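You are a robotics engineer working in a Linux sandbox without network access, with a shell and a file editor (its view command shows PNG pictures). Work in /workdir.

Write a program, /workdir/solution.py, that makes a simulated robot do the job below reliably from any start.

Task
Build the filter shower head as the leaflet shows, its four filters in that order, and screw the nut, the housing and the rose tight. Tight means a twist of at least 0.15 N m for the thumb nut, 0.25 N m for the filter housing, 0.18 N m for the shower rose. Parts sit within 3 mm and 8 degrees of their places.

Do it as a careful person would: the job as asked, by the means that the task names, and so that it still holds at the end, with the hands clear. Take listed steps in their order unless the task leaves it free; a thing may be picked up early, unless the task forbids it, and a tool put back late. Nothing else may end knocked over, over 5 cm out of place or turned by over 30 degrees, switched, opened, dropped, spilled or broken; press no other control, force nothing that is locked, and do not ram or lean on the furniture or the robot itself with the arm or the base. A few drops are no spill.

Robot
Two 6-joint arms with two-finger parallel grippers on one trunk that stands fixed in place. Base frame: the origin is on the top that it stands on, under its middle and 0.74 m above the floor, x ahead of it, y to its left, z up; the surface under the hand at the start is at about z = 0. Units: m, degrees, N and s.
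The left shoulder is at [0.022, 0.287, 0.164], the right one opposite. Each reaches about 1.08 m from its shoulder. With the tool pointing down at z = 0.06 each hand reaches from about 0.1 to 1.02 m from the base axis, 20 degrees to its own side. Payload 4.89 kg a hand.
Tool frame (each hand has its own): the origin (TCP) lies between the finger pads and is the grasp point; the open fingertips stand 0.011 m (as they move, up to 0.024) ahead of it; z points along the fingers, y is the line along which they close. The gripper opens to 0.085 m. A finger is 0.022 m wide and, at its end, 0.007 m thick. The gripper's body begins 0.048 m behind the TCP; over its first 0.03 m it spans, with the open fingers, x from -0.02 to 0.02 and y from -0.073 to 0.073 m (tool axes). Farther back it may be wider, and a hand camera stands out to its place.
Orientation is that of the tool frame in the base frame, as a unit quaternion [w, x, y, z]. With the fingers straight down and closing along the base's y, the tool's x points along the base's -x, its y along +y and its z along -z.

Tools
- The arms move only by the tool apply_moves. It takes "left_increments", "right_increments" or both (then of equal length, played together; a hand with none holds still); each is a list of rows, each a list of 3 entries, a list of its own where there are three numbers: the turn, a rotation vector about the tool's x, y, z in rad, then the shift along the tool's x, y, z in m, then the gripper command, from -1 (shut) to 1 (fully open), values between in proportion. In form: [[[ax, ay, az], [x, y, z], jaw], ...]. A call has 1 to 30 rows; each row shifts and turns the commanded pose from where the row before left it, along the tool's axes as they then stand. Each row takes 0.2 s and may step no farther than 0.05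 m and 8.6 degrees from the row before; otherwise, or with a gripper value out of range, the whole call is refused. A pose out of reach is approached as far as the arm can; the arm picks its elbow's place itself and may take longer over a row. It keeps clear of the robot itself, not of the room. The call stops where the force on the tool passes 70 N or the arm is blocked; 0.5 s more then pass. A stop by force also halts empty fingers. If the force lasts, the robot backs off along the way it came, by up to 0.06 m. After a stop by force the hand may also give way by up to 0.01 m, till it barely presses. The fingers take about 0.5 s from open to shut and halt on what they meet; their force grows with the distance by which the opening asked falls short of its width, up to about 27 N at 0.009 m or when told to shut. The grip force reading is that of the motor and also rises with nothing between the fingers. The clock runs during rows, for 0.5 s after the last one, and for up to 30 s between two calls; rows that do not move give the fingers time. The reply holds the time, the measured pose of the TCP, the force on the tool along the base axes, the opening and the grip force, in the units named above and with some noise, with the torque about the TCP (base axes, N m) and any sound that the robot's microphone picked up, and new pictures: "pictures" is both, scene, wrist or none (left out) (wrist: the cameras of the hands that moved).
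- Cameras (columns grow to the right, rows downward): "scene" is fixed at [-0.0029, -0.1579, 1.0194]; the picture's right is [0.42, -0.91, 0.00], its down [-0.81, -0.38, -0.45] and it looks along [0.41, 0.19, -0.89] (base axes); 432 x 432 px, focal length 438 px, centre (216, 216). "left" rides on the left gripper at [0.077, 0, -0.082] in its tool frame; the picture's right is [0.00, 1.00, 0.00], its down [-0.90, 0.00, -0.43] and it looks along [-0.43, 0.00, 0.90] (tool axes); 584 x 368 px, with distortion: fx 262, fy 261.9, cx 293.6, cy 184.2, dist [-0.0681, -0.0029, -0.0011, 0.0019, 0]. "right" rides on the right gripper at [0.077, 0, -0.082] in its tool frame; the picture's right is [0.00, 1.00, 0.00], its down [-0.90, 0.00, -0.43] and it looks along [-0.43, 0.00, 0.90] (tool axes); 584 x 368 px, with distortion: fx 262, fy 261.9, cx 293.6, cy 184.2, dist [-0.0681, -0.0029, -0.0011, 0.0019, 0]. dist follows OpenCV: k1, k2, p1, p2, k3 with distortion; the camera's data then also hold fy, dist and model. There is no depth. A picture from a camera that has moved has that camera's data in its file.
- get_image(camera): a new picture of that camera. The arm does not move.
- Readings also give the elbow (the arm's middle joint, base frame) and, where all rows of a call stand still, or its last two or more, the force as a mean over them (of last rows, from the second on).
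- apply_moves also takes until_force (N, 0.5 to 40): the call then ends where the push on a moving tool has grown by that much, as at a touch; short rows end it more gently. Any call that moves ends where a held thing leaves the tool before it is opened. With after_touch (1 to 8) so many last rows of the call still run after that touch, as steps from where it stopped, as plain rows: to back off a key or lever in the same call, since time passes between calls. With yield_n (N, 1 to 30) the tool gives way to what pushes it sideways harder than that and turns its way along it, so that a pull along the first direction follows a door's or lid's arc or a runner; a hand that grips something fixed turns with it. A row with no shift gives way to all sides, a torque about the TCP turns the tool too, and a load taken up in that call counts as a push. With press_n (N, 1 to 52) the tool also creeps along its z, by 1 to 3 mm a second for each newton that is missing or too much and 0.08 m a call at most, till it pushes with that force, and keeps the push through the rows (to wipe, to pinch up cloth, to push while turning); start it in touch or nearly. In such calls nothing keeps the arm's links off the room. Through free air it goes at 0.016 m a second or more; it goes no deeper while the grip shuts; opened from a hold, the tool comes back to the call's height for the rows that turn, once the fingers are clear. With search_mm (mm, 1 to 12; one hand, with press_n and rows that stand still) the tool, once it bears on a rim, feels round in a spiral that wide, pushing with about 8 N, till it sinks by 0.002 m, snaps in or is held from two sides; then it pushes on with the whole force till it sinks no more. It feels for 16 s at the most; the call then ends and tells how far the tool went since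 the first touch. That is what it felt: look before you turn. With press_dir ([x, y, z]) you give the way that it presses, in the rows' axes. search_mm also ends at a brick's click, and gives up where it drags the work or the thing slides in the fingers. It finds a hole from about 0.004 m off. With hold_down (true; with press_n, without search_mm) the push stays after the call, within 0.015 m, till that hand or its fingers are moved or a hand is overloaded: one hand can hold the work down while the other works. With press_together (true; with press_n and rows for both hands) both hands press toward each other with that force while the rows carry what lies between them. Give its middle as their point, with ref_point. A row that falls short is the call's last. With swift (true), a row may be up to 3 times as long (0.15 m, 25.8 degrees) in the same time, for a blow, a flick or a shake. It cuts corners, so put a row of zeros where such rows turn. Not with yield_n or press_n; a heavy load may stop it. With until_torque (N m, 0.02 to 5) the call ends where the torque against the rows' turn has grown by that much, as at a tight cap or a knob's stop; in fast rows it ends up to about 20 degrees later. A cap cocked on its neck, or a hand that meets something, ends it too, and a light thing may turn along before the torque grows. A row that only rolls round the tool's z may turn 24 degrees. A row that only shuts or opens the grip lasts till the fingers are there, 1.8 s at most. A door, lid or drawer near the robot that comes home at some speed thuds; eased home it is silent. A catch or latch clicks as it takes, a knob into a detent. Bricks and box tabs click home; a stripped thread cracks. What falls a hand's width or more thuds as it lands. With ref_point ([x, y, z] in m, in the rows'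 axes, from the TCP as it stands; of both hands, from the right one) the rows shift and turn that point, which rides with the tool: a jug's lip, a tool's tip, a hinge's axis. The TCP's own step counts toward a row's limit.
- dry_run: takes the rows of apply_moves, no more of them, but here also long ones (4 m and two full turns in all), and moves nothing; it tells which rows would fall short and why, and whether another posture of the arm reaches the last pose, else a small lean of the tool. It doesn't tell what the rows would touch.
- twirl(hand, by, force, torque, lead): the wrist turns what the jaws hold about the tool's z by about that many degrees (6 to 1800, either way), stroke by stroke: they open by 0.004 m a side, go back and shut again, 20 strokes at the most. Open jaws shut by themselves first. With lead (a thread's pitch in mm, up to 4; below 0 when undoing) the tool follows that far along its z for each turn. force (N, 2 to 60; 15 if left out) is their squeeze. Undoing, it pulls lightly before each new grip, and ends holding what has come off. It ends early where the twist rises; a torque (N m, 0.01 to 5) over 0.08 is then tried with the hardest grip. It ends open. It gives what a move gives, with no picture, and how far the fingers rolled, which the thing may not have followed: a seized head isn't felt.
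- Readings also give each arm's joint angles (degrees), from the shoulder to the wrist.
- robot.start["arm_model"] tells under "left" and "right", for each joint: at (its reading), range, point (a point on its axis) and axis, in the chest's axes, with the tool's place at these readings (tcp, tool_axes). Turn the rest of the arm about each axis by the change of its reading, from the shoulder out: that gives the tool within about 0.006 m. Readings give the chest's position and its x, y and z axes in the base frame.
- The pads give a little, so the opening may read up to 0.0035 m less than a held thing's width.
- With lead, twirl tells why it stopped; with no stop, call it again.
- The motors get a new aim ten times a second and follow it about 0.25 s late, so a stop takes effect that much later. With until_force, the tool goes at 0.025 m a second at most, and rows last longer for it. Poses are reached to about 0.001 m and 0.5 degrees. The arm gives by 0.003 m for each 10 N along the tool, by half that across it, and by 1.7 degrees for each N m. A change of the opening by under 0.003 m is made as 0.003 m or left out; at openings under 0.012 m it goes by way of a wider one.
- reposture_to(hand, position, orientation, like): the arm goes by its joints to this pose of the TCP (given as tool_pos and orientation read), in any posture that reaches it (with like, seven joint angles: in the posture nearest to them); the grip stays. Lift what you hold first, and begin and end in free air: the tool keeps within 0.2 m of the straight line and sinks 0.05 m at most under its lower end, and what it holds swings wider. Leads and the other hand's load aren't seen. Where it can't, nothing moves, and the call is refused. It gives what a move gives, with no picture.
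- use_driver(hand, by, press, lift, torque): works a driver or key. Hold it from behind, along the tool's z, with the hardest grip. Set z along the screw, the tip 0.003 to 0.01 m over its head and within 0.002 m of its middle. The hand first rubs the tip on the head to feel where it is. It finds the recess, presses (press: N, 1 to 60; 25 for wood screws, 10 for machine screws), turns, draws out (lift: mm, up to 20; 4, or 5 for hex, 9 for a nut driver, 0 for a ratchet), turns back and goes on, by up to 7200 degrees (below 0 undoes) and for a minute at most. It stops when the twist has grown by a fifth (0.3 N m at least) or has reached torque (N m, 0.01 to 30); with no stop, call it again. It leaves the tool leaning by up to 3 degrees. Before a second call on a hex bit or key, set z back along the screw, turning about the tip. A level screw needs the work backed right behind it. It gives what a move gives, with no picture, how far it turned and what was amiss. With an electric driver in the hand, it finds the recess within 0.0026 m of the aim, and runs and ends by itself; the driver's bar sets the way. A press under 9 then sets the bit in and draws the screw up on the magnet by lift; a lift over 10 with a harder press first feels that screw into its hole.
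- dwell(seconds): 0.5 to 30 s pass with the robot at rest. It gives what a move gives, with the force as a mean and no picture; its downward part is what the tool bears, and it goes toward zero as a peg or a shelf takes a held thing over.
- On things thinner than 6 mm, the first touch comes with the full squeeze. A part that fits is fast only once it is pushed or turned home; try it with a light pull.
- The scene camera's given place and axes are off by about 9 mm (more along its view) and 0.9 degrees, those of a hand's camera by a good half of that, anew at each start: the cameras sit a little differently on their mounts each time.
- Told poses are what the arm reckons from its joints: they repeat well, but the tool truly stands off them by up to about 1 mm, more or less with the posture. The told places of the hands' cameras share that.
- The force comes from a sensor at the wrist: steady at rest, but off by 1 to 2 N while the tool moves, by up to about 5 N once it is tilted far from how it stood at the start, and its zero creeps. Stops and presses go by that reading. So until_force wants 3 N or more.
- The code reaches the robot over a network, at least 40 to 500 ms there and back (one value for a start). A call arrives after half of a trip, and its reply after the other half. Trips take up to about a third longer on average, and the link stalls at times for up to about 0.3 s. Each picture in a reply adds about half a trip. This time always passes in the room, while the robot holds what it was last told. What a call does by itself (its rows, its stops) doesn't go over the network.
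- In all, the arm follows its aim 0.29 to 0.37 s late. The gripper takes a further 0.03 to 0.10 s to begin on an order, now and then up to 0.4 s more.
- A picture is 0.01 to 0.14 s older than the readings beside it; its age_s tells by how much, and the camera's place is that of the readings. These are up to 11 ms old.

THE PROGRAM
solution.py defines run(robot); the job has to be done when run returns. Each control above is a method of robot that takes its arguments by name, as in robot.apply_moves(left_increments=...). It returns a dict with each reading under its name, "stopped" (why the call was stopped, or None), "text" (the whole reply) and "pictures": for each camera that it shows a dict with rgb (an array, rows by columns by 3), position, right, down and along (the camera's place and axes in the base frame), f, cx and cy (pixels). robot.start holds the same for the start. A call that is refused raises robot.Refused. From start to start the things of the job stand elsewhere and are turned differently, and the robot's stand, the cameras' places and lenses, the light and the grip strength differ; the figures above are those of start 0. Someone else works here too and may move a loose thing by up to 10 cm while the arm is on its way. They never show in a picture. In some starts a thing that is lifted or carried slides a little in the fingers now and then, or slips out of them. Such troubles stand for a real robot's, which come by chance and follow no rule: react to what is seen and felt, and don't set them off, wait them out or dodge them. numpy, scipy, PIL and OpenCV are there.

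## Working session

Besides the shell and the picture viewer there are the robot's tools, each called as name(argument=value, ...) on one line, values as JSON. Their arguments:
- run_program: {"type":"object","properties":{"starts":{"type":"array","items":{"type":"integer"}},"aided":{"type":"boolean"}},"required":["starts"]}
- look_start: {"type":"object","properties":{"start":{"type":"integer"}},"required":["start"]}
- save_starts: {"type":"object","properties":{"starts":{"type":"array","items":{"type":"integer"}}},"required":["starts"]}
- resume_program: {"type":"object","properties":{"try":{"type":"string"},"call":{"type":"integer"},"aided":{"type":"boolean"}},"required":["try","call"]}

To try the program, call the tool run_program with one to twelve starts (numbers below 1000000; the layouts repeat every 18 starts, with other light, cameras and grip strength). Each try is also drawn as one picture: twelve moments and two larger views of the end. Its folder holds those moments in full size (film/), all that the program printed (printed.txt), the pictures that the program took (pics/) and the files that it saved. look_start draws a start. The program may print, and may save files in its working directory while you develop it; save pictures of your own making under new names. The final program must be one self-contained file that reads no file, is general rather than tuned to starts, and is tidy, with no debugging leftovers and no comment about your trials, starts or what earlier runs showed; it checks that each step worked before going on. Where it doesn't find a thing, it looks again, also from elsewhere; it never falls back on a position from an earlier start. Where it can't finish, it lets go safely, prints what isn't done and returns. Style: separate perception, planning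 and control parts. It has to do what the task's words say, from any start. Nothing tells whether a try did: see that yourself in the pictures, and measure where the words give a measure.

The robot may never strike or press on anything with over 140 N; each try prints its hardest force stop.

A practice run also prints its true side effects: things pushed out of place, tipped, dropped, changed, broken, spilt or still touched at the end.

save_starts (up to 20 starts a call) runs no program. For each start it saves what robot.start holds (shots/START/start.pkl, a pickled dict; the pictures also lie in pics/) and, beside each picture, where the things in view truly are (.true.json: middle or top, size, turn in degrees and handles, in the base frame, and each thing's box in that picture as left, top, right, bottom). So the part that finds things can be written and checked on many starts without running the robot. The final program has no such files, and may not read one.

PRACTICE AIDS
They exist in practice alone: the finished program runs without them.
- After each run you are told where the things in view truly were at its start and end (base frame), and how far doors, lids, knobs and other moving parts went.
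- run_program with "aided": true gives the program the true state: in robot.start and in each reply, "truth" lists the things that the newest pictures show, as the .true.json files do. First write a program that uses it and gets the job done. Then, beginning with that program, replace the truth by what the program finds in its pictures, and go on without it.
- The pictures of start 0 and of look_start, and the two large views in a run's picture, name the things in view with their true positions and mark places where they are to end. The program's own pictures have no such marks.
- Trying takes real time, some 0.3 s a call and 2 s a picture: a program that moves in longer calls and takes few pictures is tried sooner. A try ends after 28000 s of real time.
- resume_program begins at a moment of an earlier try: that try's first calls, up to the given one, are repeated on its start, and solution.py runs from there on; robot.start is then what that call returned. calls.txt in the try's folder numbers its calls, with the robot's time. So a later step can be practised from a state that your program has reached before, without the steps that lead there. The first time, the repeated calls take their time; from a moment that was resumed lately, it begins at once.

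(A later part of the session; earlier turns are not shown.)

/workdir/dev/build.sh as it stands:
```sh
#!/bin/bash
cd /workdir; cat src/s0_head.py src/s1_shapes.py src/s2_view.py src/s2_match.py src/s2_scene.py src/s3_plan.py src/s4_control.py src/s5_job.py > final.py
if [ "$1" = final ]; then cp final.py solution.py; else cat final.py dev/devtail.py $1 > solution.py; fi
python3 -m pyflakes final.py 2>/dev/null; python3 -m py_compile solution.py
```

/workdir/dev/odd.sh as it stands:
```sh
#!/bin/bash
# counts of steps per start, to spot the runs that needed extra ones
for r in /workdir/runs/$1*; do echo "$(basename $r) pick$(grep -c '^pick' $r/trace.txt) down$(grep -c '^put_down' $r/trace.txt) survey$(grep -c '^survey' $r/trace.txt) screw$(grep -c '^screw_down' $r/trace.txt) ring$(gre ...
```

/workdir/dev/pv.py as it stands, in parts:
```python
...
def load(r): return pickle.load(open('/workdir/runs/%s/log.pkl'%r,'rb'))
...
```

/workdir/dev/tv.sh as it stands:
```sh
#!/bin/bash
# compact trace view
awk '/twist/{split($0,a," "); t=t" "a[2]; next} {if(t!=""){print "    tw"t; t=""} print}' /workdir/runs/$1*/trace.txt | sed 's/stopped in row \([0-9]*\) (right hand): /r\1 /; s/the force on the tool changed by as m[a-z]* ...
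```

```bash
cd /workdir && cut -c1-300 runs/046_start331/trace.txt
```

```text
  hold L0 [2.2 0.7 7.4] lean89.8 side-0.0 m0.18 T[1.8 -0.4 11.1] t93 w53.2 g21.1
  base [323.6 -60.7 12.0] t0 m0.48 T[325.0 -61.0 88.0] t0
ERR (0, 0, 11) [332.7 -81.0 223.9]
    stop#9 {'until_force': 3} stopped in row 7 (right hand): the force on the tool changed by as muc [332.7 -80.9 220.0] [-1.7, 1.9, -4.6] [0.84, 0.14, -0.07] {}
    stop#10 {'press_n': 5, 'search_mm': 3, 'press_dir': [-0.9999740087850306, -0.0026231133876743473, 0.0067157300832312306]} stopped in row 2 (right hand): it sank and bears again, or is held fro [330.9 -78.2 208.9] [-1.7, 1.9, -5.2] [0.84, 0.14, -0.06] {'the right tool went since the first touch':
    stop#11 {'until_force': 5} stopped in row 2 (right hand): the force on the tool changed by as muc [330.9 -78.3 208.8] [-1.4, 1.6, -4.4] [0.9, 0.16, -0.1] {}
    stop#12 {'press_n': 5, 'search_mm': 3, 'press_dir': [-0.9999799981598307, -0.003232297371358217, -0.005436500158014501]}  [332.5 -79.5 208.1] [-0.8, 2.5, 1.0] [1.13, 0.03, -0.03] {'the right tool went since the first touch': [0.0015, -0.001, -0.0006]}
  lower False below entry 11.9 over seat 80.1 [-0.8  2.5  1. ]
[332.5 -79.5 208.1] -68.50341625403267 90.42606875441649
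  hold L1 [2.6 1.2 7.4] lean89.8 side-0.0 m0.22 T[1.3 -0.2 10.4] t90 w53.2 g21.6
  base [323.5 -60.6 12.0] t0 m0.46 T[325.0 -61.0 88.0] t0
ERR (0, 0, 7) [331.5 -76.6 222.2]
    stop#19 {'until_force': 5} stopped in row 4 (right hand): the force on the tool changed by as muc [331.5 -76.7 208.2] [-1.9, 2.3, -4.1] [0.85, 0.14, -0.08] {}
    stop#20 {'press_n': 5, 'search_mm': 3, 'press_dir': [-0.9999920047012358, 0.0008395063702544281, 0.003909701095755502]}  [330.2 -71.5 163.5] [-1.6, 2.0, -5.8] [0.8, 0.14, -0.03] {'the right tool went since the first touch': [-0.0015, 0.0055, -0.0446]}
    stop#21 {'until_force': 5} stopped in row 11 (right hand): the force on the tool changed by as mu [329.5 -71.0 144.4] [-2.4, 2.4, -5.9] [0.8, 0.15, -0.08] {}
    stop#22 {'press_n': 5, 'search_mm': 3, 'press_dir': [-0.9988549026667267, 0.0014901266607660335, 0.04781906462049301]} stopped in row 2 (right hand): it sank and bears again, or is held fro [328.2 -68.7 135.2] [-2.7, -0.3, -5.9] [0.87, 0.14, -0.04] {'the right tool went since the first touch': [
  lower True below entry 84.8 over seat 7.2 [-2.7 -0.3 -5.9]
[328.2 -68.7 135.2] -64.57569337167041 86.88027807974971
  hold L2 [1.3 -1.0 7.4] lean89.8 side-0.0 m0.28 T[0.7 0.0 8.1] t87 w53.2 g20.5
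  base [323.5 -61.6 12.0] t0 m0.46 T[325.0 -62.0 88.0] t0
ERR (0, 5.5, 0) [323.5 -73.2 224.1]
    stop#32 {'until_force': 5} stopped in row 4 (right hand): the force on the tool changed by as muc [323.2 -73.4 209.2] [-1.7, 1.9, -3.9] [0.78, 0.07, -0.07] {}
    stop#33 {'press_n': 5, 'search_mm': 3, 'press_dir': [-0.9999750217560506, 0.0005455248478571928, 0.0070468621830391265]}  [326.5 -72.0 163.6] [-1.8, 1.9, -5.9] [0.82, 0.14, -0.07] {'the right tool went since the first touch': [0.0031, 0.0016, -0.0452]}
    stop#34 {'until_force': 5} stopped in row 14 (right hand): the force on the tool changed by as mu [327.3 -70.9 136.3] [1.3, 3.6, -6.6] [0.92, -0.03, -0.15] {}
  lower True below entry 83.6 over seat 8.4 [ 1.3  3.6 -6.6]
[327.3 -70.9 136.3] -65.40270647490458 90.17511263539134
  hold L3 [1.8 -1.6 7.4] lean89.8 side-0.0 m0.27 T[0.2 0.4 10.2] t89 w53.2 g20.5
  base [323.0 -61.5 12.0] t0 m0.49 T[324.0 -62.0 88.0] t0
put_on #37 t850
  hold L4 [1.9 -1.6 7.4] lean89.8 side-0.0 m0.27 T[0.1 0.2 10.0] t89 w53.2 g20.9
  base [323.4 -61.3 12.0] t0 m0.50 T[324.0 -62.0 88.0] t0
    stop#46 {'until_force': 5} stopped in row 18 (right hand): the force on the tool changed by as mu [327.4 -67.7 175.8] [-1.8, 1.7, -6.1] [0.81, 0.15, -0.05] {}
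    stop#47 {'press_n': 5, 'search_mm': 3, 'press_dir': [-0.9999469665358842, 0.009878233165127204, 0.002912838000778295]}  [328.2 -66.5 134.8] [-1.3, 1.9, -6.1] [0.83, 0.16, -0.01] {'the right tool went since the first touch': [0.0, 0.0031, -0.0002]}
  lower True below entry 84.9 over seat 7.1 [-1.3  1.9 -6.1]
  inspect L5 [325.3 -60.9 134.6] t0 m0.44 T[325.0 -60.0 135.0] t0 base [324.1 -61.5 12.0] t0 m0.36 T[325.0 -59.0 88.0] t0
```

```bash
cd /workdir && dev/build.sh && dev/tv.sh 045_start329 190 | sed -n 16,44p; dev/tv.sh 045_start329 190 | awk '/approach.*zinc/{p=1} /approach.*carbon/{p=0} p'; dev/tv.sh 045_start336 190 | awk '/approach.*washer/{p=1} /approach.*rose/{p=0} p'
```

```text
  filter housing [434.6 -254.5 39.3] t90 m0.39 
approach #21 t52 sealing ring
  approach L11 [295.4 80.4 23.0] t0 m0.70 T[295.0 80.0 23.0] t0 grip1 yaw-56 lean0 open65 depth9.5
pick #27 t83 sealing ring
put_down #41 t109
    stop#43 {'until_force': 3} r8 touch [329.3 150.8 31.7] [0.0, -0.3, 1.0] [0.05, 0.0, 0.0]
approach #45 t119 sealing ring
  approach L14 [296.1 80.0 23.0] t0 m0.70 T[296.0 81.0 23.0] t0 grip1 yaw34 lean0 open65 depth9.5
pick #53 t139 sealing ring
put_down #64 t160
approach #68 t170 sealing ring
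  approach L16 [296.1 79.2 23.0] t0 m0.65 T[296.0 79.0 23.0] t0 grip1 yaw-11 lean0 open65 depth9.5
pick #73 t184 sealing ring
put_down #87 t210
approach #91 t219 sealing ring
  approach L19 [295.9 78.2 23.0] t0 m0.63 T[295.0 79.0 23.0] t0 grip1 yaw101 lean0 open65 depth9.5
pick #99 t241 sealing ring
put_down #110 t264
    stop#112 {'until_force': 3} r8 touch [329.6 150.3 31.6] [-0.4, 0.3, 0.9] [-0.05, -0.09, 0.0]
approach #114 t274 sealing ring
  approach L21 [329.8 151.6 14.0] t0 m0.76 T[330.0 151.0 14.0] t0 grip0 yaw-11 lean0 open16 depth0.8
pick #119 t288 sealing ring
  hold L22 [0.1 -0.5 21.4] lean-0.1 side-0.0 m0.26 T[-0.9 0.0 21.7] t0 w30.7 g0.1
put_on #130 t308
  hold L23 [0.2 0.4 21.4] lean-0.1 side-0.0 m0.25 T[-0.8 -0.1 21.8] t0 w30.7 g0.1
  base [325.8 -60.0 12.0] t0 m0.63 T[325.0 -60.0 88.0] t0
  lower True below entry 70.2 over seat 25.8 [-0.3  0.4 -0.2]
  inspect L24 [324.8 -59.2 70.0] t0 m0.62 T[325.0 -60.0 70.0] t0 base [326.3 -60.7 12.0] t0 m0.45 T[325.0 -60.0 88.0] t0
approach #141 t336 strainer
approach #222 t520 zinc filter
  approach L42 [493.8 26.1 20.0] t0 m0.61 T[493.0 26.0 20.0] t0 grip0 yaw-11 lean0 open52 depth6.5
pick #227 t531 zinc filter
  hold L43 [-0.4 0.3 16.5] lean0.2 side0.0 m0.60 T[-0.1 -0.2 16.7] t0 w39.5 g17.7
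put_on #235 t547
    stop#236 {} r6 the held thing left the tool; the comma [494.2 26.2 171.6] [-0.4, -0.2, 0.2] [0.05, -0.06, -0.01]
  !! put_on #236 it left the fingers
survey #236 t549 zinc filter
  inspect L47 None T[494.0 27.0 20.0] t0 base [326.2 -61.5 12.0] t0 m0.40 T[325.0 -60.0 88.0] t0
  found [494.2 27.1 20.0] t0 m0.39 T[494.0 27.0 20.0] t0
approach #246 t574 zinc filter
  approach L49 [494.5 27.1 20.0] t0 m0.62 T[494.0 27.0 20.0] t0 grip0 yaw-11 lean0 open52 depth6.5
pick #251 t585 zinc filter
  hold L50 [0.7 -0.1 15.9] lean0.1 side-0.0 m0.58 T[1.6 -0.0 16.0] t0 w39.5 g17.8
put_on #262 t605
  hold L51 [0.9 0.5 15.9] lean0.1 side-0.0 m0.55 T[1.5 0.2 16.8] t0 w38.7 g16.3
  base [325.8 -59.8 12.0] t0 m0.51 T[325.0 -60.0 88.0] t0
    stop#270 {'until_force': 3} r10 touch [326.5 -61.2 185.4] [-0.9, 0.2, -0.5] [0.02, -0.06, 0.01]
    stop#271 {'press_n': 5, 'search_mm': 3} r2 it sank and bears again, or is held fro [326.6 -61.5 128.3] [-1.6, 2.9, 0.1] [-0.01, -0.05, 0.0] {'the right tool went since the first touch': 
  lower True below entry 59.6 over seat 0.4 [-1.6  2.9  0.1]
  inspect L52 [325.9 -60.8 111.7] t0 m0.39 T[325.0 -61.0 112.0] t0 base [325.7 -61.5 12.0] t0 m0.46 T[325.0 -60.0 88.0] t0
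approach #427 t857 washer
  approach L58 [295.1 -273.9 23.0] t0 m0.83 T[295.0 -275.0 23.0] t0 grip0 yaw-11 lean0 open44 depth9.0
pick #432 t867 washer
  hold L59 [-0.0 1.3 14.2] lean-0.1 side-0.0 m0.37 T[-0.9 0.3 14.3] t1 w31.0 g10.9
put_on #445 t886
  hold L60 [0.1 1.4 14.2] lean-0.1 side-0.0 m0.44 T[-1.1 -0.2 13.7] t1 w31.0 g10.8
  base [325.6 -59.1 12.0] t0 m0.42 T[326.0 -61.0 88.0] t0
  lower True below entry 6.6 over seat 7.4 [-0.1  0.7  0.6]
  inspect L61 [327.4 -63.5 171.2] t14 m0.33 T[326.0 -62.0 175.0] t0 base [325.0 -58.1 12.0] t0 m0.36 T[326.0 -61.0 88.0] t0
press_washer #458 t908
  inspect L62 [326.4 -61.2 173.3] t0 m0.32 T[326.0 -62.0 175.0] t0 base [325.7 -61.3 12.0] t0 m0.32 T[326.0 -61.0 88.0] t0
```

run_program(starts=[332,333,334,335,337,339,340,341], aided=true)

```text
start 332: the program ran to its end; ended at 1230 s after 598 calls; force stops 0; side effects: none; picture: runs/047_start332/film.png
truly, at the start (base frame, m): sealing ring middle [0.295, 0.08, 0.023], turned -90.0 degrees; strainer middle [0.461, -0.076, 0.016], turned -53.0 degrees; fleece filter middle [0.424, 0.228, 0.02], turned 162.0 degrees; zinc filter middle [0.459, 0.105, 0.02], turned -171.0 degrees; carbon filter middle [0.314, 0.151, 0.02], turned 125.0 degrees; ceramic filter middle [0.51, 0.217, 0.018], turned -163.0 degrees; washer middle [0.295, -0.275, 0.023], turned -90.0 degrees; thumb nut middle [0.481, -0.342, 0.018], turned -96.0 degrees; filter housing middle [0.455, -0.186, 0.039], turned -178.0 degrees; shower rose middle [0.376, -0.394, 0.033], turned -64.0 degrees; shower head leaflet middle [0.641, -0.109, 0.133], turned -88.0 degrees; shower parts board middle [0.375, -0.06, 0.012], turned -90.0 degrees; filter base middle [0.325, -0.06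, 0.088], turned -90.0 degrees
truly, at the end (base frame, m): sealing ring middle [0.325, -0.061, 0.07], turned -112.0 degrees; strainer middle [0.325, -0.061, 0.084], turned -79.0 degrees; fleece filter middle [0.326, -0.061, 0.096], turned 133.0 degrees; zinc filter middle [0.326, -0.061, 0.112], turned 163.0 degrees; carbon filter middle [0.324, -0.061, 0.128], turned 43.0 degrees; ceramic filter middle [0.324, -0.061, 0.144], turned 127.0 degrees; washer middle [0.325, -0.06, 0.175], turned -116.0 degrees; filter housing middle [0.325, -0.06, 0.129], turned -110.0 degrees; shower rose middle [0.325, -0.06, 0.198], turned -98.0 degrees; filter base middle [0.325, -0.06, 0.088], turned -93.0 degrees; shower head leaflet middle [0.641, -0.109, 0.133], turned -88.0 degrees; shower parts board middle [0.375, -0.06, 0.012], turned -90.0 degrees
The shower head is built and tight.
calls 598 pics 74 t1230 cpu61

start 333: the program ran to its end; ended at 1049 s after 525 calls; force stops 0; side effects: none; picture: runs/047_start333/film.png
truly, at the start (base frame, m): sealing ring middle [0.245, 0.08, 0.023], turned -90.0 degrees; strainer middle [0.308, 0.15, 0.016], turned 123.0 degrees; fleece filter middle [0.467, 0.235, 0.015], turned 158.0 degrees; zinc filter middle [0.309, -0.205, 0.02], turned 25.0 degrees; carbon filter middle [0.358, 0.249, 0.02], turned -13.0 degrees; ceramic filter middle [0.41, 0.165, 0.02], turned -90.0 degrees; washer middle [0.245, -0.275, 0.023], turned -90.0 degrees; thumb nut middle [0.244, -0.164, 0.018], turned -113.0 degrees; filter housing middle [0.394, -0.177, 0.039], turned 15.0 degrees; shower rose middle [0.393, -0.311, 0.033], turned 83.0 degrees; shower head leaflet middle [0.597, -0.124, 0.133], turned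 -91.0 degrees; shower parts board middle [0.325, -0.06, 0.012], turned -90.0 degrees; filter base middle [0.275, -0.06, 0.088], turned -90.0 degrees
truly, at the end (base frame, m): sealing ring middle [0.274, -0.058, 0.07], turned -113.0 degrees; strainer middle [0.275, -0.059, 0.084], turned 101.0 degrees; fleece filter middle [0.274, -0.059, 0.096], turned 128.0 degrees; zinc filter middle [0.274, -0.058, 0.112], turned -22.0 degrees; carbon filter middle [0.275, -0.058, 0.128], turned 140.0 degrees; ceramic filter middle [0.275, -0.058, 0.144], turned 117.0 degrees; washer middle [0.274, -0.058, 0.175], turned -115.0 degrees; thumb nut middle [0.274, -0.058, 0.157], turned -146.0 degrees; filter housing middle [0.274, -0.058, 0.129], turned -113.0 degrees; shower rose middle [0.274, -0.058, 0.198], turned 49.0 degrees; shower head leaflet middle [0.597, -0.124, 0.133], turned -91.0 degrees; filter base middle [0.274, -0.058, 0.088], turned -93.0 degrees; shower parts board middle [0.325, -0.06, 0.012], turned -90.0 degrees
The shower head is built and tight.
calls 525 pics 65 t1049 cpu41

start 334: the program ran to its end; ended at 1049 s after 531 calls; force stops 0; side effects: none; picture: runs/047_start334/film.png
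truly, at the start (base frame, m): sealing ring middle [0.245, 0.13, 0.023], turned -90.0 degrees; strainer middle [0.37, 0.123, 0.016], turned -176.0 degrees; fleece filter middle [0.276, 0.199, 0.02], turned -137.0 degrees; zinc filter middle [0.37, 0.058, 0.02], turned -88.0 degrees; carbon filter middle [0.392, 0.296, 0.02], turned 80.0 degrees; ceramic filter middle [0.448, 0.216, 0.02], turned -67.0 degrees; washer middle [0.245, -0.225, 0.023], turned -90.0 degrees; thumb nut middle [0.282, -0.29, 0.018], turned 72.0 degrees; filter housing middle [0.447, -0.009, 0.039], turned -179.0 degrees; shower rose middle [0.383, -0.284, 0.033], turned -27.0 degrees; shower head leaflet middle [0.598, -0.027, 0.133], turned -89.0 degrees; shower parts board middle [0.325, -0.01, 0.012], turned -90.0 degrees; filter base middle [0.275, -0.01, 0.088], turned -90.0 degrees
truly, at the end (base frame, m): sealing ring middle [0.273, -0.014, 0.07], turned -112.0 degrees; strainer middle [0.274, -0.014, 0.084], turned -173.0 degrees; fleece filter middle [0.274, -0.014, 0.096], turned -161.0 degrees; zinc filter middle [0.274, -0.015, 0.112], turned -110.0 degrees; carbon filter middle [0.274, -0.014, 0.128], turned -62.0 degrees; ceramic filter middle [0.273, -0.014, 0.144], turned 174.0 degrees; washer middle [0.273, -0.014, 0.175], turned -109.0 degrees; thumb nut middle [0.274, -0.014, 0.157], turned 43.0 degrees; filter housing middle [0.274, -0.014, 0.129], turned -103.0 degrees; shower rose middle [0.274, -0.014, 0.198], turned -55.0 degrees; shower head leaflet middle [0.598, -0.027, 0.133], turned -89.0 degrees; filter base middle [0.274, -0.014, 0.088], turned -92.0 degrees; shower parts board middle [0.324, -0.011, 0.012], turned -90.0 degrees
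The shower head is built and tight.
calls 531 pics 66 t1049 cpu41

start 335: the program ran to its end; ended at 1202 s after 515 calls; force stops 0; side effects: none; picture: runs/047_start335/film.png
truly, at the start (base frame, m): sealing ring middle [0.295, 0.08, 0.023], turned -90.0 degrees; strainer middle [0.364, -0.17, 0.016], turned 33.0 degrees; fleece filter middle [0.42, 0.171, 0.02], turned 76.0 degrees; zinc filter middle [0.489, -0.087, 0.02], turned -137.0 degrees; carbon filter middle [0.305, 0.207, 0.02], turned 66.0 degrees; ceramic filter middle [0.503, 0.196, 0.02], turned -59.0 degrees; washer middle [0.295, -0.275, 0.023], turned -90.0 degrees; thumb nut middle [0.473, -0.371, 0.018], turned 88.0 degrees; filter housing middle [0.447, 0.026, 0.039], turned -72.0 degrees; shower rose middle [0.399, -0.352, 0.033], turned 4.0 degrees; shower head leaflet middle [0.63, -0.067, 0.133], turned -90.0 degrees; shower parts board middle [0.375, -0.06, 0.012], turned -90.0 degrees; filter base middle [0.325, -0.06, 0.088], turned -90.0 degrees
truly, at the end (base frame, m): sealing ring middle [0.325, -0.066, 0.07], turned -110.0 degrees; strainer middle [0.326, -0.066, 0.084], turned 12.0 degrees; fleece filter middle [0.326, -0.066, 0.096], turned 53.0 degrees; zinc filter middle [0.326, -0.066, 0.112], turned -172.0 degrees; carbon filter middle [0.326, -0.066, 0.128], turned 15.0 degrees; ceramic filter middle [0.326, -0.066, 0.144], turned -107.0 degrees; washer middle [0.326, -0.066, 0.175], turned -111.0 degrees; thumb nut middle [0.326, -0.066, 0.157], turned 73.0 degrees; filter housing middle [0.326, -0.066, 0.129], turned -40.0 degrees; shower rose middle [0.326, -0.066, 0.198], turned -72.0 degrees; filter base middle [0.326, -0.066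, 0.088], turned -91.0 degrees; shower parts board middle [0.375, -0.061, 0.012], turned -90.0 degrees; shower head leaflet middle [0.63, -0.067, 0.133], turned -90.0 degrees
The shower head is built and tight.
calls 515 pics 65 t1202 cpu40

start 337: the program ran to its end; ended at 1115 s after 560 calls; force stops 0; side effects: none; picture: runs/047_start337/film.png
truly, at the start (base frame, m): sealing ring middle [0.245, 0.08, 0.023], turned -90.0 degrees; strainer middle [0.394, -0.069, 0.016], turned -56.0 degrees; fleece filter middle [0.461, 0.248, 0.018], turned 145.0 degrees; zinc filter middle [0.402, 0.004, 0.02], turned 84.0 degrees; carbon filter middle [0.296, 0.185, 0.02], turned -4.0 degrees; ceramic filter middle [0.379, 0.165, 0.02], turned 22.0 degrees; washer middle [0.245, -0.275, 0.023], turned -90.0 degrees; thumb nut middle [0.272, -0.175, 0.018], turned 167.0 degrees; filter housing middle [0.434, -0.25, 0.039], turned -175.0 degrees; shower rose middle [0.318, -0.394, 0.033], turned 115.0 degrees; shower head leaflet middle [0.595, -0.053, 0.133], turned -91.0 degrees; shower parts board middle [0.325, -0.06, 0.012], turned -90.0 degrees; filter base middle [0.275, -0.06, 0.088], turned -90.0 degrees
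truly, at the end (base frame, m): sealing ring middle [0.278, -0.063, 0.07], turned -111.0 degrees; strainer middle [0.278, -0.064, 0.084], turned -80.0 degrees; fleece filter middle [0.278, -0.064, 0.096], turned 114.0 degrees; zinc filter middle [0.278, -0.064, 0.112], turned 59.0 degrees; carbon filter middle [0.277, -0.064, 0.128], turned -86.0 degrees; ceramic filter middle [0.277, -0.064, 0.144], turned -56.0 degrees; washer middle [0.278, -0.063, 0.175], turned -111.0 degrees; thumb nut middle [0.278, -0.064, 0.157], turned 127.0 degrees; filter housing middle [0.278, -0.064, 0.129], turned -64.0 degrees; shower rose middle [0.278, -0.064, 0.198], turned 85.0 degrees; shower head leaflet middle [0.595, -0.053, 0.133], turned -91.0 degrees; filter base middle [0.278, -0.064, 0.088], turned -93.0 degrees; shower parts board middle [0.325, -0.061, 0.012], turned -90.0 degrees
filter housing: it left the fingers
The shower head is built and tight.
calls 560 pics 73 t1115 cpu49

start 339: the program ran to its end; ended at 1261 s after 590 calls; force stops 0; side effects: none; picture: runs/047_start339/film.png
truly, at the start (base frame, m): sealing ring middle [0.295, 0.08, 0.023], turned -90.0 degrees; strainer middle [0.48, -0.173, 0.016], turned 92.0 degrees; fleece filter middle [0.38, 0.205, 0.02], turned -120.0 degrees; zinc filter middle [0.481, 0.028, 0.02], turned -22.0 degrees; carbon filter middle [0.474, 0.23, 0.02], turned -11.0 degrees; ceramic filter middle [0.46, 0.165, 0.02], turned -90.0 degrees; washer middle [0.295, -0.275, 0.023], turned -90.0 degrees; thumb nut middle [0.313, -0.166, 0.018], turned 101.0 degrees; filter housing middle [0.404, -0.178, 0.039], turned -137.0 degrees; shower rose middle [0.426, -0.285, 0.033], turned -56.0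 degrees; shower head leaflet middle [0.635, 0.005, 0.133], turned -86.0 degrees; shower parts board middle [0.375, -0.06, 0.012], turned -90.0 degrees; filter base middle [0.325, -0.06, 0.088], turned -90.0 degrees
truly, at the end (base frame, m): sealing ring middle [0.324, -0.066, 0.07], turned -110.0 degrees; strainer middle [0.324, -0.066, 0.084], turned 71.0 degrees; fleece filter middle [0.323, -0.066, 0.096], turned -144.0 degrees; zinc filter middle [0.323, -0.066, 0.112], turned -24.0 degrees; carbon filter middle [0.324, -0.065, 0.128], turned 65.0 degrees; ceramic filter middle [0.323, -0.065, 0.144], turned 55.0 degrees; washer middle [0.324, -0.066, 0.175], turned -109.0 degrees; thumb nut middle [0.324, -0.065, 0.157], turned 67.0 degrees; filter housing middle [0.324, -0.065, 0.129], turned -39.0 degrees; shower rose middle [0.324, -0.065, 0.198], turned -98.0 degrees; filter base middle [0.324, -0.065, 0.088], turned -93.0 degrees; shower parts board middle [0.374, -0.061, 0.012], turned -90.0 degrees; shower head leaflet middle [0.635, 0.005, 0.133], turned -86.0 degrees
The shower head is built and tight.
calls 590 pics 74 t1261 cpu56

start 340: the program ran to its end; ended at 1119 s after 556 calls; force stops 0; side effects: none; picture: runs/047_start340/film.png
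truly, at the start (base frame, m): sealing ring middle [0.295, 0.08, 0.023], turned -90.0 degrees; strainer middle [0.446, -0.016, 0.016], turned 110.0 degrees; fleece filter middle [0.372, 0.217, 0.02], turned 172.0 degrees; zinc filter middle [0.382, 0.062, 0.02], turned -16.0 degrees; carbon filter middle [0.429, 0.257, 0.02], turned 89.0 degrees; ceramic filter middle [0.5, 0.209, 0.02], turned 45.0 degrees; washer middle [0.295, -0.275, 0.023], turned -90.0 degrees; thumb nut middle [0.322, -0.204, 0.018], turned 13.0 degrees; filter housing middle [0.491, -0.13, 0.039], turned 101.0 degrees; shower rose middle [0.471, -0.295, 0.033], turned -42.0 degrees; shower head leaflet middle [0.644, -0.145, 0.133], turned -92.0 degrees; shower parts board middle [0.375, -0.06, 0.012], turned -90.0 degrees; filter base middle [0.325, -0.06, 0.088], turned -90.0 degrees
truly, at the end (base frame, m): sealing ring middle [0.323, -0.067, 0.07], turned -132.0 degrees; strainer middle [0.322, -0.067, 0.084], turned 22.0 degrees; fleece filter middle [0.323, -0.067, 0.096], turned 129.0 degrees; zinc filter middle [0.322, -0.067, 0.112], turned -62.0 degrees; carbon filter middle [0.322, -0.067, 0.128], turned 45.0 degrees; ceramic filter middle [0.322, -0.067, 0.144], turned -2.0 degrees; washer middle [0.322, -0.067, 0.175], turned -127.0 degrees; thumb nut middle [0.322, -0.066, 0.157], turned -40.0 degrees; filter housing middle [0.322, -0.066, 0.129], turned -127.0 degrees; shower rose middle [0.322, -0.066, 0.198], turned -88.0 degrees; shower head leaflet middle [0.644, -0.145, 0.133], turned -92.0 degrees; filter base middle [0.322, -0.066, 0.088], turned -114.0 degrees; shower parts board middle [0.375, -0.06, 0.012], turned -90.0 degrees
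strainer: the fingers did not close on it
The shower head is built and tight.
calls 556 pics 72 t1119 cpu47

start 341: the program ran to its end; ended at 1084 s after 536 calls; force stops 0; side effects: none; picture: runs/047_start341/film.png
truly, at the start (base frame, m): sealing ring middle [0.295, 0.08, 0.023], turned -90.0 degrees; strainer middle [0.438, 0.08, 0.016], turned 127.0 degrees; fleece filter middle [0.484, 0.173, 0.02], turned -93.0 degrees; zinc filter middle [0.465, -0.193, 0.02], turned -154.0 degrees; carbon filter middle [0.513, 0.239, 0.017], turned 47.0 degrees; ceramic filter middle [0.327, 0.206, 0.02], turned 0.0 degrees; washer middle [0.295, -0.275, 0.023], turned -90.0 degrees; thumb nut middle [0.319, -0.225, 0.018], turned 58.0 degrees; filter housing middle [0.486, -0.054, 0.039], turned 158.0 degrees; shower rose middle [0.329, -0.348, 0.033], turned -92.0 degrees; shower head leaflet middle [0.645, -0.038, 0.133], turned -90.0 degrees; shower parts board middle [0.375, -0.06, 0.012], turned -90.0 degrees; filter base middle [0.325, -0.06, 0.088], turned -90.0 degrees
truly, at the end (base frame, m): sealing ring middle [0.322, -0.058, 0.07], turned -100.0 degrees; strainer middle [0.322, -0.058, 0.084], turned 100.0 degrees; fleece filter middle [0.322, -0.057, 0.096], turned -115.0 degrees; zinc filter middle [0.322, -0.057, 0.112], turned -178.0 degrees; carbon filter middle [0.322, -0.057, 0.128], turned 8.0 degrees; ceramic filter middle [0.323, -0.057, 0.144], turned -23.0 degrees; washer middle [0.322, -0.057, 0.175], turned -92.0 degrees; thumb nut middle [0.322, -0.058, 0.157], turned -21.0 degrees; filter housing middle [0.322, -0.058, 0.129], turned -79.0 degrees; shower rose middle [0.322, -0.058, 0.198], turned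 -122.0 degrees; filter base middle [0.322, -0.058, 0.088], turned -93.0 degrees; shower parts board middle [0.375, -0.06, 0.012], turned -90.0 degrees; shower head leaflet middle [0.645, -0.038, 0.133], turned -90.0 degrees
The shower head is built and tight.
calls 536 pics 67 t1084 cpu51
```

```bash
cd /workdir; dev/odd.sh 047; cat > dev/t42.py <<'EOF'
import pickle,sys,glob,re
for p in sys.argv[1:]:
  for d in sorted(glob.glob('/workdir/runs/%s*'%p)):
    try: L=pickle.load(open(d+'/log.pkl','rb'))
    except Exception: continue
    last=None; out=[]
    for i,e in enumerate(L):
        t=e['truth'].get('filter base')
        if not t: continue
        s=(round(t['centre'][0]*1000),round(t['centre'][1]*1000),t['yaw'])
        if last and (abs(s[2]-last[2])>2 or abs(s[0]-last[0])+abs(s[1]-last[1])>3): out.append('L%d b%d %s d(%d,%d,%d)'%(i,len(e['built']),e['tag'][:7],s[0]-last[0],s[1]-last[1],s[2]-last[2]))
        last=s
    T=open(d+'/trace.txt').read(); tw=[]
    for m in re.finditer(r'((?:    twist -?\d\.\d\d\n)+)  tighten (\w+) slack (\S+)',T):
        v=[float(x) for x in re.findall(r'-?\d\.\d\d',m[1])]; tw.append('%s%.2f/%d'%('' if m[2]=='True' else 'x',max(v)-float(m[3]),len(v)))
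    print(d.split('/')[-1],' '.join(tw),'|',' ; '.join(out), 'CRACK' if 'crack' in T else '')
EOF
python3 dev/t42.py 044 045 047; dev/tv.sh 047_start340 200 | awk '/approach.*nut/{p=1} /approach.*washer/{p=0} p'
```

```text
047_start332 pick13 down3 survey0 screw3 ring0 press1 search0  | The shower head is built and tight.;
047_start333 pick11 down1 survey0 screw3 ring0 press0 search3  | The shower head is built and tight.;
047_start334 pick11 down1 survey0 screw3 ring0 press0 search0  | The shower head is built and tight.;
047_start335 pick11 down1 survey0 screw3 ring0 press0 search1  | The shower head is built and tight.;
047_start337 pick12 down1 survey1 screw3 ring1 press0 search0  | filter housing: it left the fingers;The shower head is built and tight.;
047_start339 pick13 down3 survey0 screw3 ring0 press0 search0  | The shower head is built and tight.;
047_start340 pick12 down1 survey1 screw3 ring0 press1 search0  | strainer: the fingers did not close on it;The shower head is built and tight.;
047_start341 pick12 down2 survey0 screw3 ring0 press0 search0  | The shower head is built and tight.;
044_start306 0.32/7 0.80/1 0.47/3 | L59 b7 inspect d(0,-2,5) 
044_start309 0.30/4 0.73/1 0.44/3 |  
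044_start318  |  
044_start320 0.41/9 0.59/3 0.38/3 |  
044_start321 x0.05/7 0.34/14 0.54/1 0.45/3 |  
044_start322 x0.04/7 x0.20/18 0.45/1 0.48/1 0.47/3 |  
045_start325 x0.12/18 0.34/17 0.84/1 0.40/3 |  
045_start326 0.36/13 0.66/4 0.42/3 | L54 b6 inspect d(1,-3,-8) ; L60 b7 inspect d(2,-3,-3) 
045_start328 0.34/11 0.76/1 0.44/3 |  
045_start329 0.33/12 0.57/2 0.48/4 |  
045_start330 x0.13/18 0.33/9 0.57/1 0.38/3 | L57 b7 inspect d(0,-3,-5) 
045_start331 0.28/18 0.50/1 0.40/3 |  
045_start336 0.30/18 0.57/2 0.47/4 | L68 b9 inspect d(-1,3,-1) 
045_start338 0.35/8 0.63/1 0.45/4 |  
047_start332 x0.16/18 0.34/4 0.51/2 0.39/4 | L73 b9 inspect d(0,2,-3) 
047_start333 0.30/18 0.53/1 0.43/1 | L64 b9 inspect d(-1,3,-3) 
047_start334 x0.06/7 0.35/13 0.65/2 0.40/3 |  
047_start335 0.32/14 0.78/1 0.44/4 |  
047_start337 0.29/16 0.68/2 0.40/3 | L48 b6 inspect d(2,-2,-2) 
047_start339 x0.14/18 0.32/10 0.85/1 0.38/3 |  
047_start340 0.35/13 0.65/1 0.40/3 | L59 b7 inspect d(0,-4,-6) ; L71 b9 inspect d(-3,-2,-18) 
047_start341 0.30/16 0.59/1 0.42/3 | L66 b9 inspect d(-2,2,-2) 
approach #239 t477 thumb nut
  approach L49 [321.0 -204.8 17.5] t0 m0.69 T[322.0 -204.0 18.0] t0 grip0 yaw-11 lean0 open42 depth3.0
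pick #244 t486 thumb nut
  hold L50 [0.5 -0.9 20.2] lean-0.2 side0.0 m0.55 T[-0.0 0.3 20.1] t0 w28.1 g18.0
put_on #255 t504
  hold L51 [0.4 -1.1 20.2] lean-0.2 side0.0 m0.49 T[-0.2 -0.5 20.2] t0 w28.1 g17.7
  base [323.7 -60.1 12.0] t0 m0.45 T[325.0 -60.0 88.0] t0
    stop#263 {'until_force': 3} r9 touch [324.7 -59.7 186.8] [-0.1, -1.6, -0.4] [0.1, 0.1, 0.01]
  lower True below entry 2.9 over seat 9.1 [-0.1 -1.6 -0.4]
  inspect L52 [324.4 -61.6 165.6] t0 m0.64 T[325.0 -60.0 166.0] t0 base [324.1 -61.9 12.0] t0 m0.37 T[325.0 -60.0 88.0] t0
screw_down #268 t525 thumb nut
    tw 0.000 0.010 -0.010 0.000 -0.010 0.000 -0.010 0.000
    stop#342 {'until_torque': 0.075, 'press_n': 5} r28 torque [325.0 -61.6 176.5] [-0.7, 0.5, 0.3] [0.02, -0.05, -0.06]
    tw 0.04 0.03 0.07 0.08 0.06 0.09 0.11 0.13 0.14 0.21 0.26 0.35 0.30
  tighten True slack 0.00
  inspect L53 [324.3 -63.1 156.6] t0 m0.66 T[325.0 -61.0 157.0] t0 base [323.8 -63.6 12.0] t0 m0.38 T[325.0 -61.0 88.0] t0
approach #362 t726 filter housing
  approach L55 [475.9 -131.2 39.3] t90 m0.35 T[477.0 -130.0 39.0] t90 grip0 yaw-89 lean0 open80 depth14.0
pick #367 t736 filter housing
  hold L56 [0.5 -0.5 7.7] lean89.8 side0.0 m0.19 T[1.5 0.0 7.4] t90 w53.5 g29.8
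put_on #378 t753
  hold L57 [1.7 -0.4 7.7] lean89.8 side0.0 m0.21 T[0.7 0.1 7.6] t90 w53.5 g30.3
  base [324.0 -62.4 12.0] t0 m0.45 T[325.0 -61.0 88.0] t0
    stop#385 {'until_force': 5} r4 touch [328.3 -68.9 134.3] [3.2, 2.9, -1.8] [0.18, 0.13, 0.4]
  lower True below entry 85.5 over seat 6.5 [ 3.2  2.9 -1.8]
  inspect L58 [323.8 -62.8 135.5] t0 m0.46 T[325.0 -61.0 135.0] t0 base [323.4 -63.8 12.0] t0 m0.39 T[325.0 -61.0 88.0] t0
screw_down #390 t786 filter housing
    tw -0.010 -0.010 -0.020 -0.020
    stop#428 {'until_torque': 0.125, 'press_n': 5} r4 torque [325.2 -65.3 168.8] [-0.3, -0.3, -0.1] [0.11, 0.04, -0.36]
    tw 0.63
  tighten True slack -0.02
  inspect L59 [324.4 -66.3 129.0] t0 m0.42 T[325.0 -65.0 129.0] t0 base [323.6 -66.4 12.0] t0 m0.40 T[325.0 -65.0 88.0] t0
```

```bash
cd /workdir && awk '/screw_down.*rose/{p=1} p' runs/047_start340/trace.txt | cut -c1-220;  awk '/approach.*rose/{p=1} /screw_down.*rose/{p=0} p' runs/047_start340/trace.txt | cut -c1-220; dev/tv.sh 047_start332 190 | awk '/approach.*ceramic/{p=1} /approach.*nut/{p=0} p'; dev/tv.sh 047_start339 190 | sed -n 17,45p;  dev/tv.sh 047_start337 190 | awk '/approach.*housing/{p=1} /approach.*washer/{p=0} p'
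```

```text
screw_down #509 t1018 shower rose
    twist -0.020 yaw195.5 z216.0 F[-0.1 -0.9 -0.7]
    twist -0.020 yaw195.5 z214.3 F[-0.1 -1.   0. ]
    twist -0.010 yaw195.5 z213.6 F[-0.4 -0.7 -0.7]
    twist -0.020 yaw195.5 z211.6 F[-0.1 -1.2 -0.3]
    stop#543 {'until_torque': 0.09, 'press_n': 5} stopped in row 6 (right hand): the torque grew by the amount asked; th [321.8 -66.0 210.6] [-0.5, 0.4, -0.3] [0.08, -0.04, -0.15] {}
    twist 0.17
    twist 0.27
    twist 0.38
  tighten True slack -0.02
  inspect L71 [321.2 -66.5 199.5] t0 m0.42 T[322.0 -66.0 198.0] t0 base [320.6 -66.4 12.0] t0 m0.41 T[322.0 -66.0 88.0] t0
approach #482 t970 shower rose
  approach L67 [469.5 -296.1 33.0] t0 m0.34 T[470.0 -295.0 33.0] t0 grip0 yaw-11 lean0 open75 depth19.0
pick #487 t981 shower rose
  hold L68 [0.6 -1.2 12.4] lean-0.0 side-0.0 m0.20 T[-0.7 0.0 12.9] t0 w56.9 g30.0
put_on #496 t997
  hold L69 [0.3 -0.9 12.4] lean-0.0 side0.0 m0.22 T[-0.5 0.6 13.2] t1 w56.9 g29.0
  base [323.1 -65.4 12.0] t0 m0.39 T[325.0 -65.0 88.0] t0
    stop#504 {'until_force': 3} stopped in row 10 (right hand): the force on the tool changed by as mu [324.2 -64.4 215.8] [0.8, 0.6, -0.5] [0.09, 0.05, -0.01] {}
  lower True below entry 4.6 over seat 5.4 [ 0.8  0.6 -0.5]
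  inspect L70 [324.5 -65.4 203.6] t0 m0.39 T[325.0 -64.0 203.0] t0 base [322.7 -67.8 12.0] t0 m0.37 T[325.0 -64.0 88.0] t0
approach #243 t507 ceramic filter
  approach L46 [510.4 217.6 18.3] t35 m0.55 T[510.0 217.0 18.0] t36 grip0 yaw-2 lean20 open52 depth6.5
pick #248 t518 ceramic filter
  hold L47 [-0.2 1.4 15.8] lean-14.9 side-0.0 m0.56 T[-0.9 1.1 16.4] t36 w38.5 g23.4
put_on #259 t536
  hold L48 [0.3 1.5 15.8] lean-14.9 side0.0 m0.57 T[-0.5 1.1 15.7] t16 w38.5 g23.3
  base [324.6 -59.8 12.0] t0 m0.50 T[325.0 -60.0 88.0] t0
  lower True below entry 24.6 over seat 3.4 [-0.5 -0.4  0. ]
  inspect L49 [324.9 -60.4 142.8] t0 m0.49 T[324.0 -60.0 144.0] t0 base [325.0 -61.5 12.0] t0 m0.44 T[325.0 -60.0 88.0] t0
approach #21 t48 sealing ring
  approach L15 [294.0 79.0 23.0] t0 m0.60 T[295.0 80.0 23.0] t0 grip1 yaw-11 lean0 open65 depth9.5
pick #39 t107 sealing ring
put_down #50 t126
    stop#52 {'until_force': 3} r8 touch [349.5 129.9 32.4] [0.0, 0.2, 0.8] [-0.07, -0.01, 0.02]
approach #54 t135 sealing ring
  approach L17 [293.7 77.9 23.0] t0 m0.63 T[295.0 79.0 23.0] t0 grip1 yaw34 lean0 open65 depth9.5
pick #59 t149 sealing ring
put_down #73 t172
    stop#75 {'until_force': 3} r8 touch [320.1 149.9 32.3] [0.8, 0.5, 1.2] [-0.08, 0.04, 0.02]
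approach #77 t182 sealing ring
  approach L19 [298.6 92.7 21.1] t16 m0.60 T[299.0 94.0 22.0] t17 grip1 yaw78 lean0 open65 depth7.5
pick #82 t198 sealing ring
put_down #93 t218
    stop#95 {'until_force': 3} r8 touch [319.2 146.7 34.3] [0.9, 1.5, 0.7] [-0.22, 0.11, 0.05]
approach #97 t227 sealing ring
  approach L21 [318.8 150.1 14.0] t0 m0.75 T[320.0 151.0 14.0] t0 grip0 yaw-11 lean0 open16 depth0.8
pick #102 t240 sealing ring
    stop#108 {'until_force': 4} r11 touch [319.1 150.5 36.8] [0.3, 0.2, 0.7] [-0.06, 0.05, 0.02]
  hold L22 [0.6 -0.6 22.8] lean-0.2 side0.0 m0.30 T[-1.2 -0.2 22.3] t0 w30.3 g0.1
put_on #111 t256
  hold L23 [0.2 -1.0 22.8] lean-0.2 side0.0 m0.28 T[-1.3 0.4 21.8] t1 w30.3 g0.1
  base [324.0 -61.2 12.0] t0 m0.64 T[325.0 -60.0 88.0] t0
  lower True below entry 70.8 over seat 25.2 [0.6 0.4 0.2]
  inspect L24 [324.7 -62.1 70.0] t0 m0.65 T[326.0 -60.0 70.0] t0 base [324.7 -62.1 12.0] t0 m0.44 T[325.0 -60.0 88.0] t0
approach #125 t286 strainer
  approach L27 [479.2 -173.8 16.0] t0 m0.56 T[480.0 -173.0 16.0] t0 grip0 yaw-11 lean0 open52 depth2.5
pick #133 t305 strainer
  hold L28 [-0.5 -0.7 21.5] lean-0.2 side0.0 m0.51 T[-1.0 0.5 21.5] t1 w38.8 g18.2
approach #339 t675 filter housing
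  approach L50 [422.0 -247.9 39.3] t90 m0.33 T[421.0 -247.0 39.0] t90 grip0 yaw75 lean0 open80 depth14.0
pick #345 t688 filter housing
  hold L51 [1.2 0.2 6.7] lean89.7 side-0.0 m0.28 T[0.5 -0.4 7.3] t90 w53.6 g44.2
put_on #354 t703
    stop#355 {} r4 the held thing left the tool; the comma [421.4 -247.8 141.3] [0.5, -0.4, -0.2] [0.07, 0.07, -0.02]
  !! put_on #355 it left the fingers
survey #355 t705 filter housing
  inspect L55 None T[434.0 -250.0 39.0] t90 base [277.9 -64.5 12.0] t0 m0.42 T[277.0 -62.0 88.0] t0
  found [435.6 -251.6 39.3] t90 m0.36 T[434.0 -250.0 39.0] t90
approach #365 t733 filter housing
  approach L57 [435.1 -251.1 39.3] t90 m0.30 T[434.0 -250.0 39.0] t90 grip0 yaw74 lean0 open80 depth14.0
pick #370 t745 filter housing
  hold L58 [1.0 -0.5 7.0] lean90.1 side0.0 m0.28 T[-0.0 -0.0 7.8] t90 w53.2 g43.5
put_on #381 t762
  hold L59 [-0.5 0.0 7.0] lean90.1 side-0.0 m0.31 T[0.0 -0.5 7.6] t90 w53.2 g43.6
  base [277.5 -62.7 12.0] t0 m0.44 T[277.0 -62.0 88.0] t0
    stop#391 {'until_force': 5} r4 touch [280.1 -68.5 135.4] [-1.2, 1.7, 2.1] [-0.25, -0.09, -0.22]
  lower True below entry 86.6 over seat 5.4 [-1.2  1.7  2.1]
  inspect L60 [278.5 -63.2 135.2] t0 m0.48 T[277.0 -62.0 135.0] t0 base [277.4 -64.6 12.0] t0 m0.36 T[277.0 -62.0 88.0] t0
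screw_down #396 t800 filter housing
    tw 0.000 -0.010 -0.030 0.000
    stop#435 {'until_torque': 0.125, 'press_n': 5} r3 torque [277.8 -64.2 169.6] [-1.2, 1.3, 0.3] [0.18, -0.02, -0.3]
    tw 0.46 0.68
  tighten True slack 0.00
  inspect L61 [280.2 -66.9 128.5] t0 m0.46 T[278.0 -64.0 129.0] t0 base [279.1 -66.7 12.0] t0 m0.37 T[278.0 -64.0 88.0] t0
```

```bash
cd /workdir && cat > dev/t43.py <<'EOF'
import glob,re,numpy as np,collections
np.set_printoptions(precision=1,suppress=True)
V=lambda s: np.array([float(x) for x in s.split()])
D=collections.defaultdict(list)
for f in sorted(glob.glob('/workdir/runs/04[01457]_*/trace.txt')):
    ls=open(f).read().split('\n'); lu=None
    for i,l in enumerate(ls):
        m=re.match(r'  base \[(.*?)\].*T\[(.*?)\]',l)
        if m: lu=V(m[1])
        if l.startswith('screw_down'):
            m=re.match(r'  inspect L\d+ \[(.*?)\].*?T\[(.*?)\].*base \[(.*?)\].*T\[(.*?)\]',ls[i-1])
            if m:
                T=V(m[4])[:2]; D[l.split()[-1]].append([*(V(m[1])[:2]-T),*(V(m[3])[:2]-T),*(lu[:2]-T),V(m[1])[2]-V(m[2])[2]])
for k,v in D.items():
    v=np.array(v); print(k,len(v),'mean',v.mean(0),'rms part/base/lineup',[round(float(np.sqrt((v[:,i:i+2]**2).sum(1).mean())),1) for i in (0,2,4)],'max',[round(float(np.sqrt((v[:,i:i+2]**2).sum(1).max())),1) for i in (0,2,4)],'dz',v[:,6].min(),v[:,6].max())
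EOF
python3 dev/t43.py
```

```text
nut 32 mean [ 0.2 -1.  -0.2 -1.5 -0.3 -0.1 -0.7] rms part/base/lineup [1.6, 2.0, 1.3] max [3.1, 3.6, 2.0] dz -1.4000000000000057 1.5999999999999943
housing 32 mean [ 0.5 -1.1 -0.1 -1.8 -0.3 -0.2 -0.3] rms part/base/lineup [1.9, 2.3, 1.4] max [4.0, 3.8, 2.4] dz -0.8000000000000114 0.5
rose 32 mean [-0.3  0.6 -0.5  0.2 -0.4  0.1  1.8] rms part/base/lineup [1.6, 2.0, 1.3] max [3.5, 4.4, 2.4] dz 0.5999999999999943 2.8000000000000114
```

```bash
cd /workdir && cp -r src /tmp/src_047 && awk 'length>100{print FILENAME":"FNR": "$0}' src/*.py; python3 - <<'EOF'
import ast,re
src=open('/workdir/final.py').read(); t=ast.parse(src)
names=set()
for n in ast.walk(t):
    if isinstance(n,(ast.FunctionDef,ast.ClassDef)): names.add(n.name)
    if isinstance(n,ast.Assign):
        for x in n.targets:
            for y in ast.walk(x):
                if isinstance(y,ast.Name) and y.id.isupper(): names.add(y.id)
print('unused:',[n for n in sorted(names) if len(re.findall(r'\b%s\b'%n,src))<2 and not n.startswith('__')])
EOF
```

```text
src/s1_shapes.py:143:     (26.5, 43.5, "steel"), (9.6, 43.5, "steel"), (9.4, 57.5, "steel"), (0, 57.5, None), (0, 40, None),
src/s1_shapes.py:200:         return [self.circles((start, end)) for start, end, _ in self.shape.sides if end[1] > start[1]]
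src/s2_match.py:13:     frames = (np.stack([facing, np.cross(axes, facing), axes], axis=1) @ view.axes).astype(np.float32)
src/s2_match.py:35:         along = (found[..., 0] * (y * y - x * x) - found[..., 1] * 2 * x * y) / (x * x + y * y + 1e-9)
src/s2_match.py:84:     return Body(body.shape, positions[0], axes[0], float(matches(views, body.shape, positions, axes)[0]))
src/s2_scene.py:26:     """The parts board on the table, the walls round it, and the leaflet that leans on the back one."""
src/s2_scene.py:71:         return np.max([(self.leaflet_foot + self.LEAFLET_SLOPE * z - x) * 0.82, z - self.LEAFLET_TOP,
src/s2_scene.py:115:         return np.concatenate([matches(views, shape, positions[i:i + 5000], axes[i:i + 5000], 1.4, False)
src/s2_scene.py:127:             shortlist.append(np.c_[positions, axes][np.argsort(-rated([view], positions, axes))[:200]])
src/s2_scene.py:132:             if len(chosen) < (4 if tilt in kind.rests else 2) and all(differ(guess, c) for c in chosen):
src/s2_scene.py:150:                     sightings += [(view, index, height, view.project(seen.position + seen.axis * height))
src/s2_scene.py:159:             return np.concatenate([view.project(bodies[i].position + shifts[i] + UP * height) - pixel
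src/s2_scene.py:188:         self.bodies[kind] = replace(body, shape=assembly(tuple(self.built))) if kind is BASE else body
src/s2_scene.py:336:     rings = [Body(RING.shape, seat + np.array([x, y, rise]) * MM, axis) for rise, play, axis in rests
src/s2_scene.py:359:     return askew if possible and askew.match > max(upright.match / 0.85, kind.least_match) else upright
src/s2_scene.py:363:     """Fits a held part. It counts as slid or swung only where that suits the view clearly better."""
src/s2_view.py:53:         self.rgb = np.clip(cv2.remap(rgb, *maps, cv2.INTER_CUBIC, None, cv2.BORDER_REPLICATE), 0, 255)
src/s2_view.py:54:         self._framed = cv2.erode(cv2.remap(np.ones(rgb.shape[:2], np.uint8), *maps, cv2.INTER_NEAREST),
src/s2_view.py:136:             misfit = sum(((look - np.clip(look, *limits)) / tolerance) ** 2 for look, limits, tolerance
src/s3_plan.py:140:             rows += [[*(joint + unit(onward - joint) * along), 0.05] for along in (-0.03, 0.03, 0.08)]
src/s3_plan.py:229:             turns = [replace(end, lean=float(np.clip(end.lean, -most_lean, most_lean))) for end in ends]
src/s3_plan.py:310:                 poses = line_through([pose.raised(0.16), pose, before, before.raised(0.1)], 0.02, 90)
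src/s3_plan.py:330:                        np.linalg.norm((spots - self.scene.bodies[BASE].position)[:, :2], axis=1) - 0.07]
src/s3_plan.py:341:                     and min(self.arm_gap(*poses[::3]), self.arm_gap(Pose(pose.position))) > self.ARM_MARGIN):
src/s4_control.py:119:         stopped = self._follow([start.toward(goal, (i + 1) / count) for i in range(count)], **options)
src/s5_job.py:237:             return self.planner.viewpoint(top, WORK_YAW, 10, 0.2).shifted(direction(WORK_YAW - 90) * 0.07)
src/s5_job.py:261:         goal = seated.raised(thread.length - 3 * MM) if thread else self.planner.release_pose(hold, seated)
unused: ['on_level', 'run']
```

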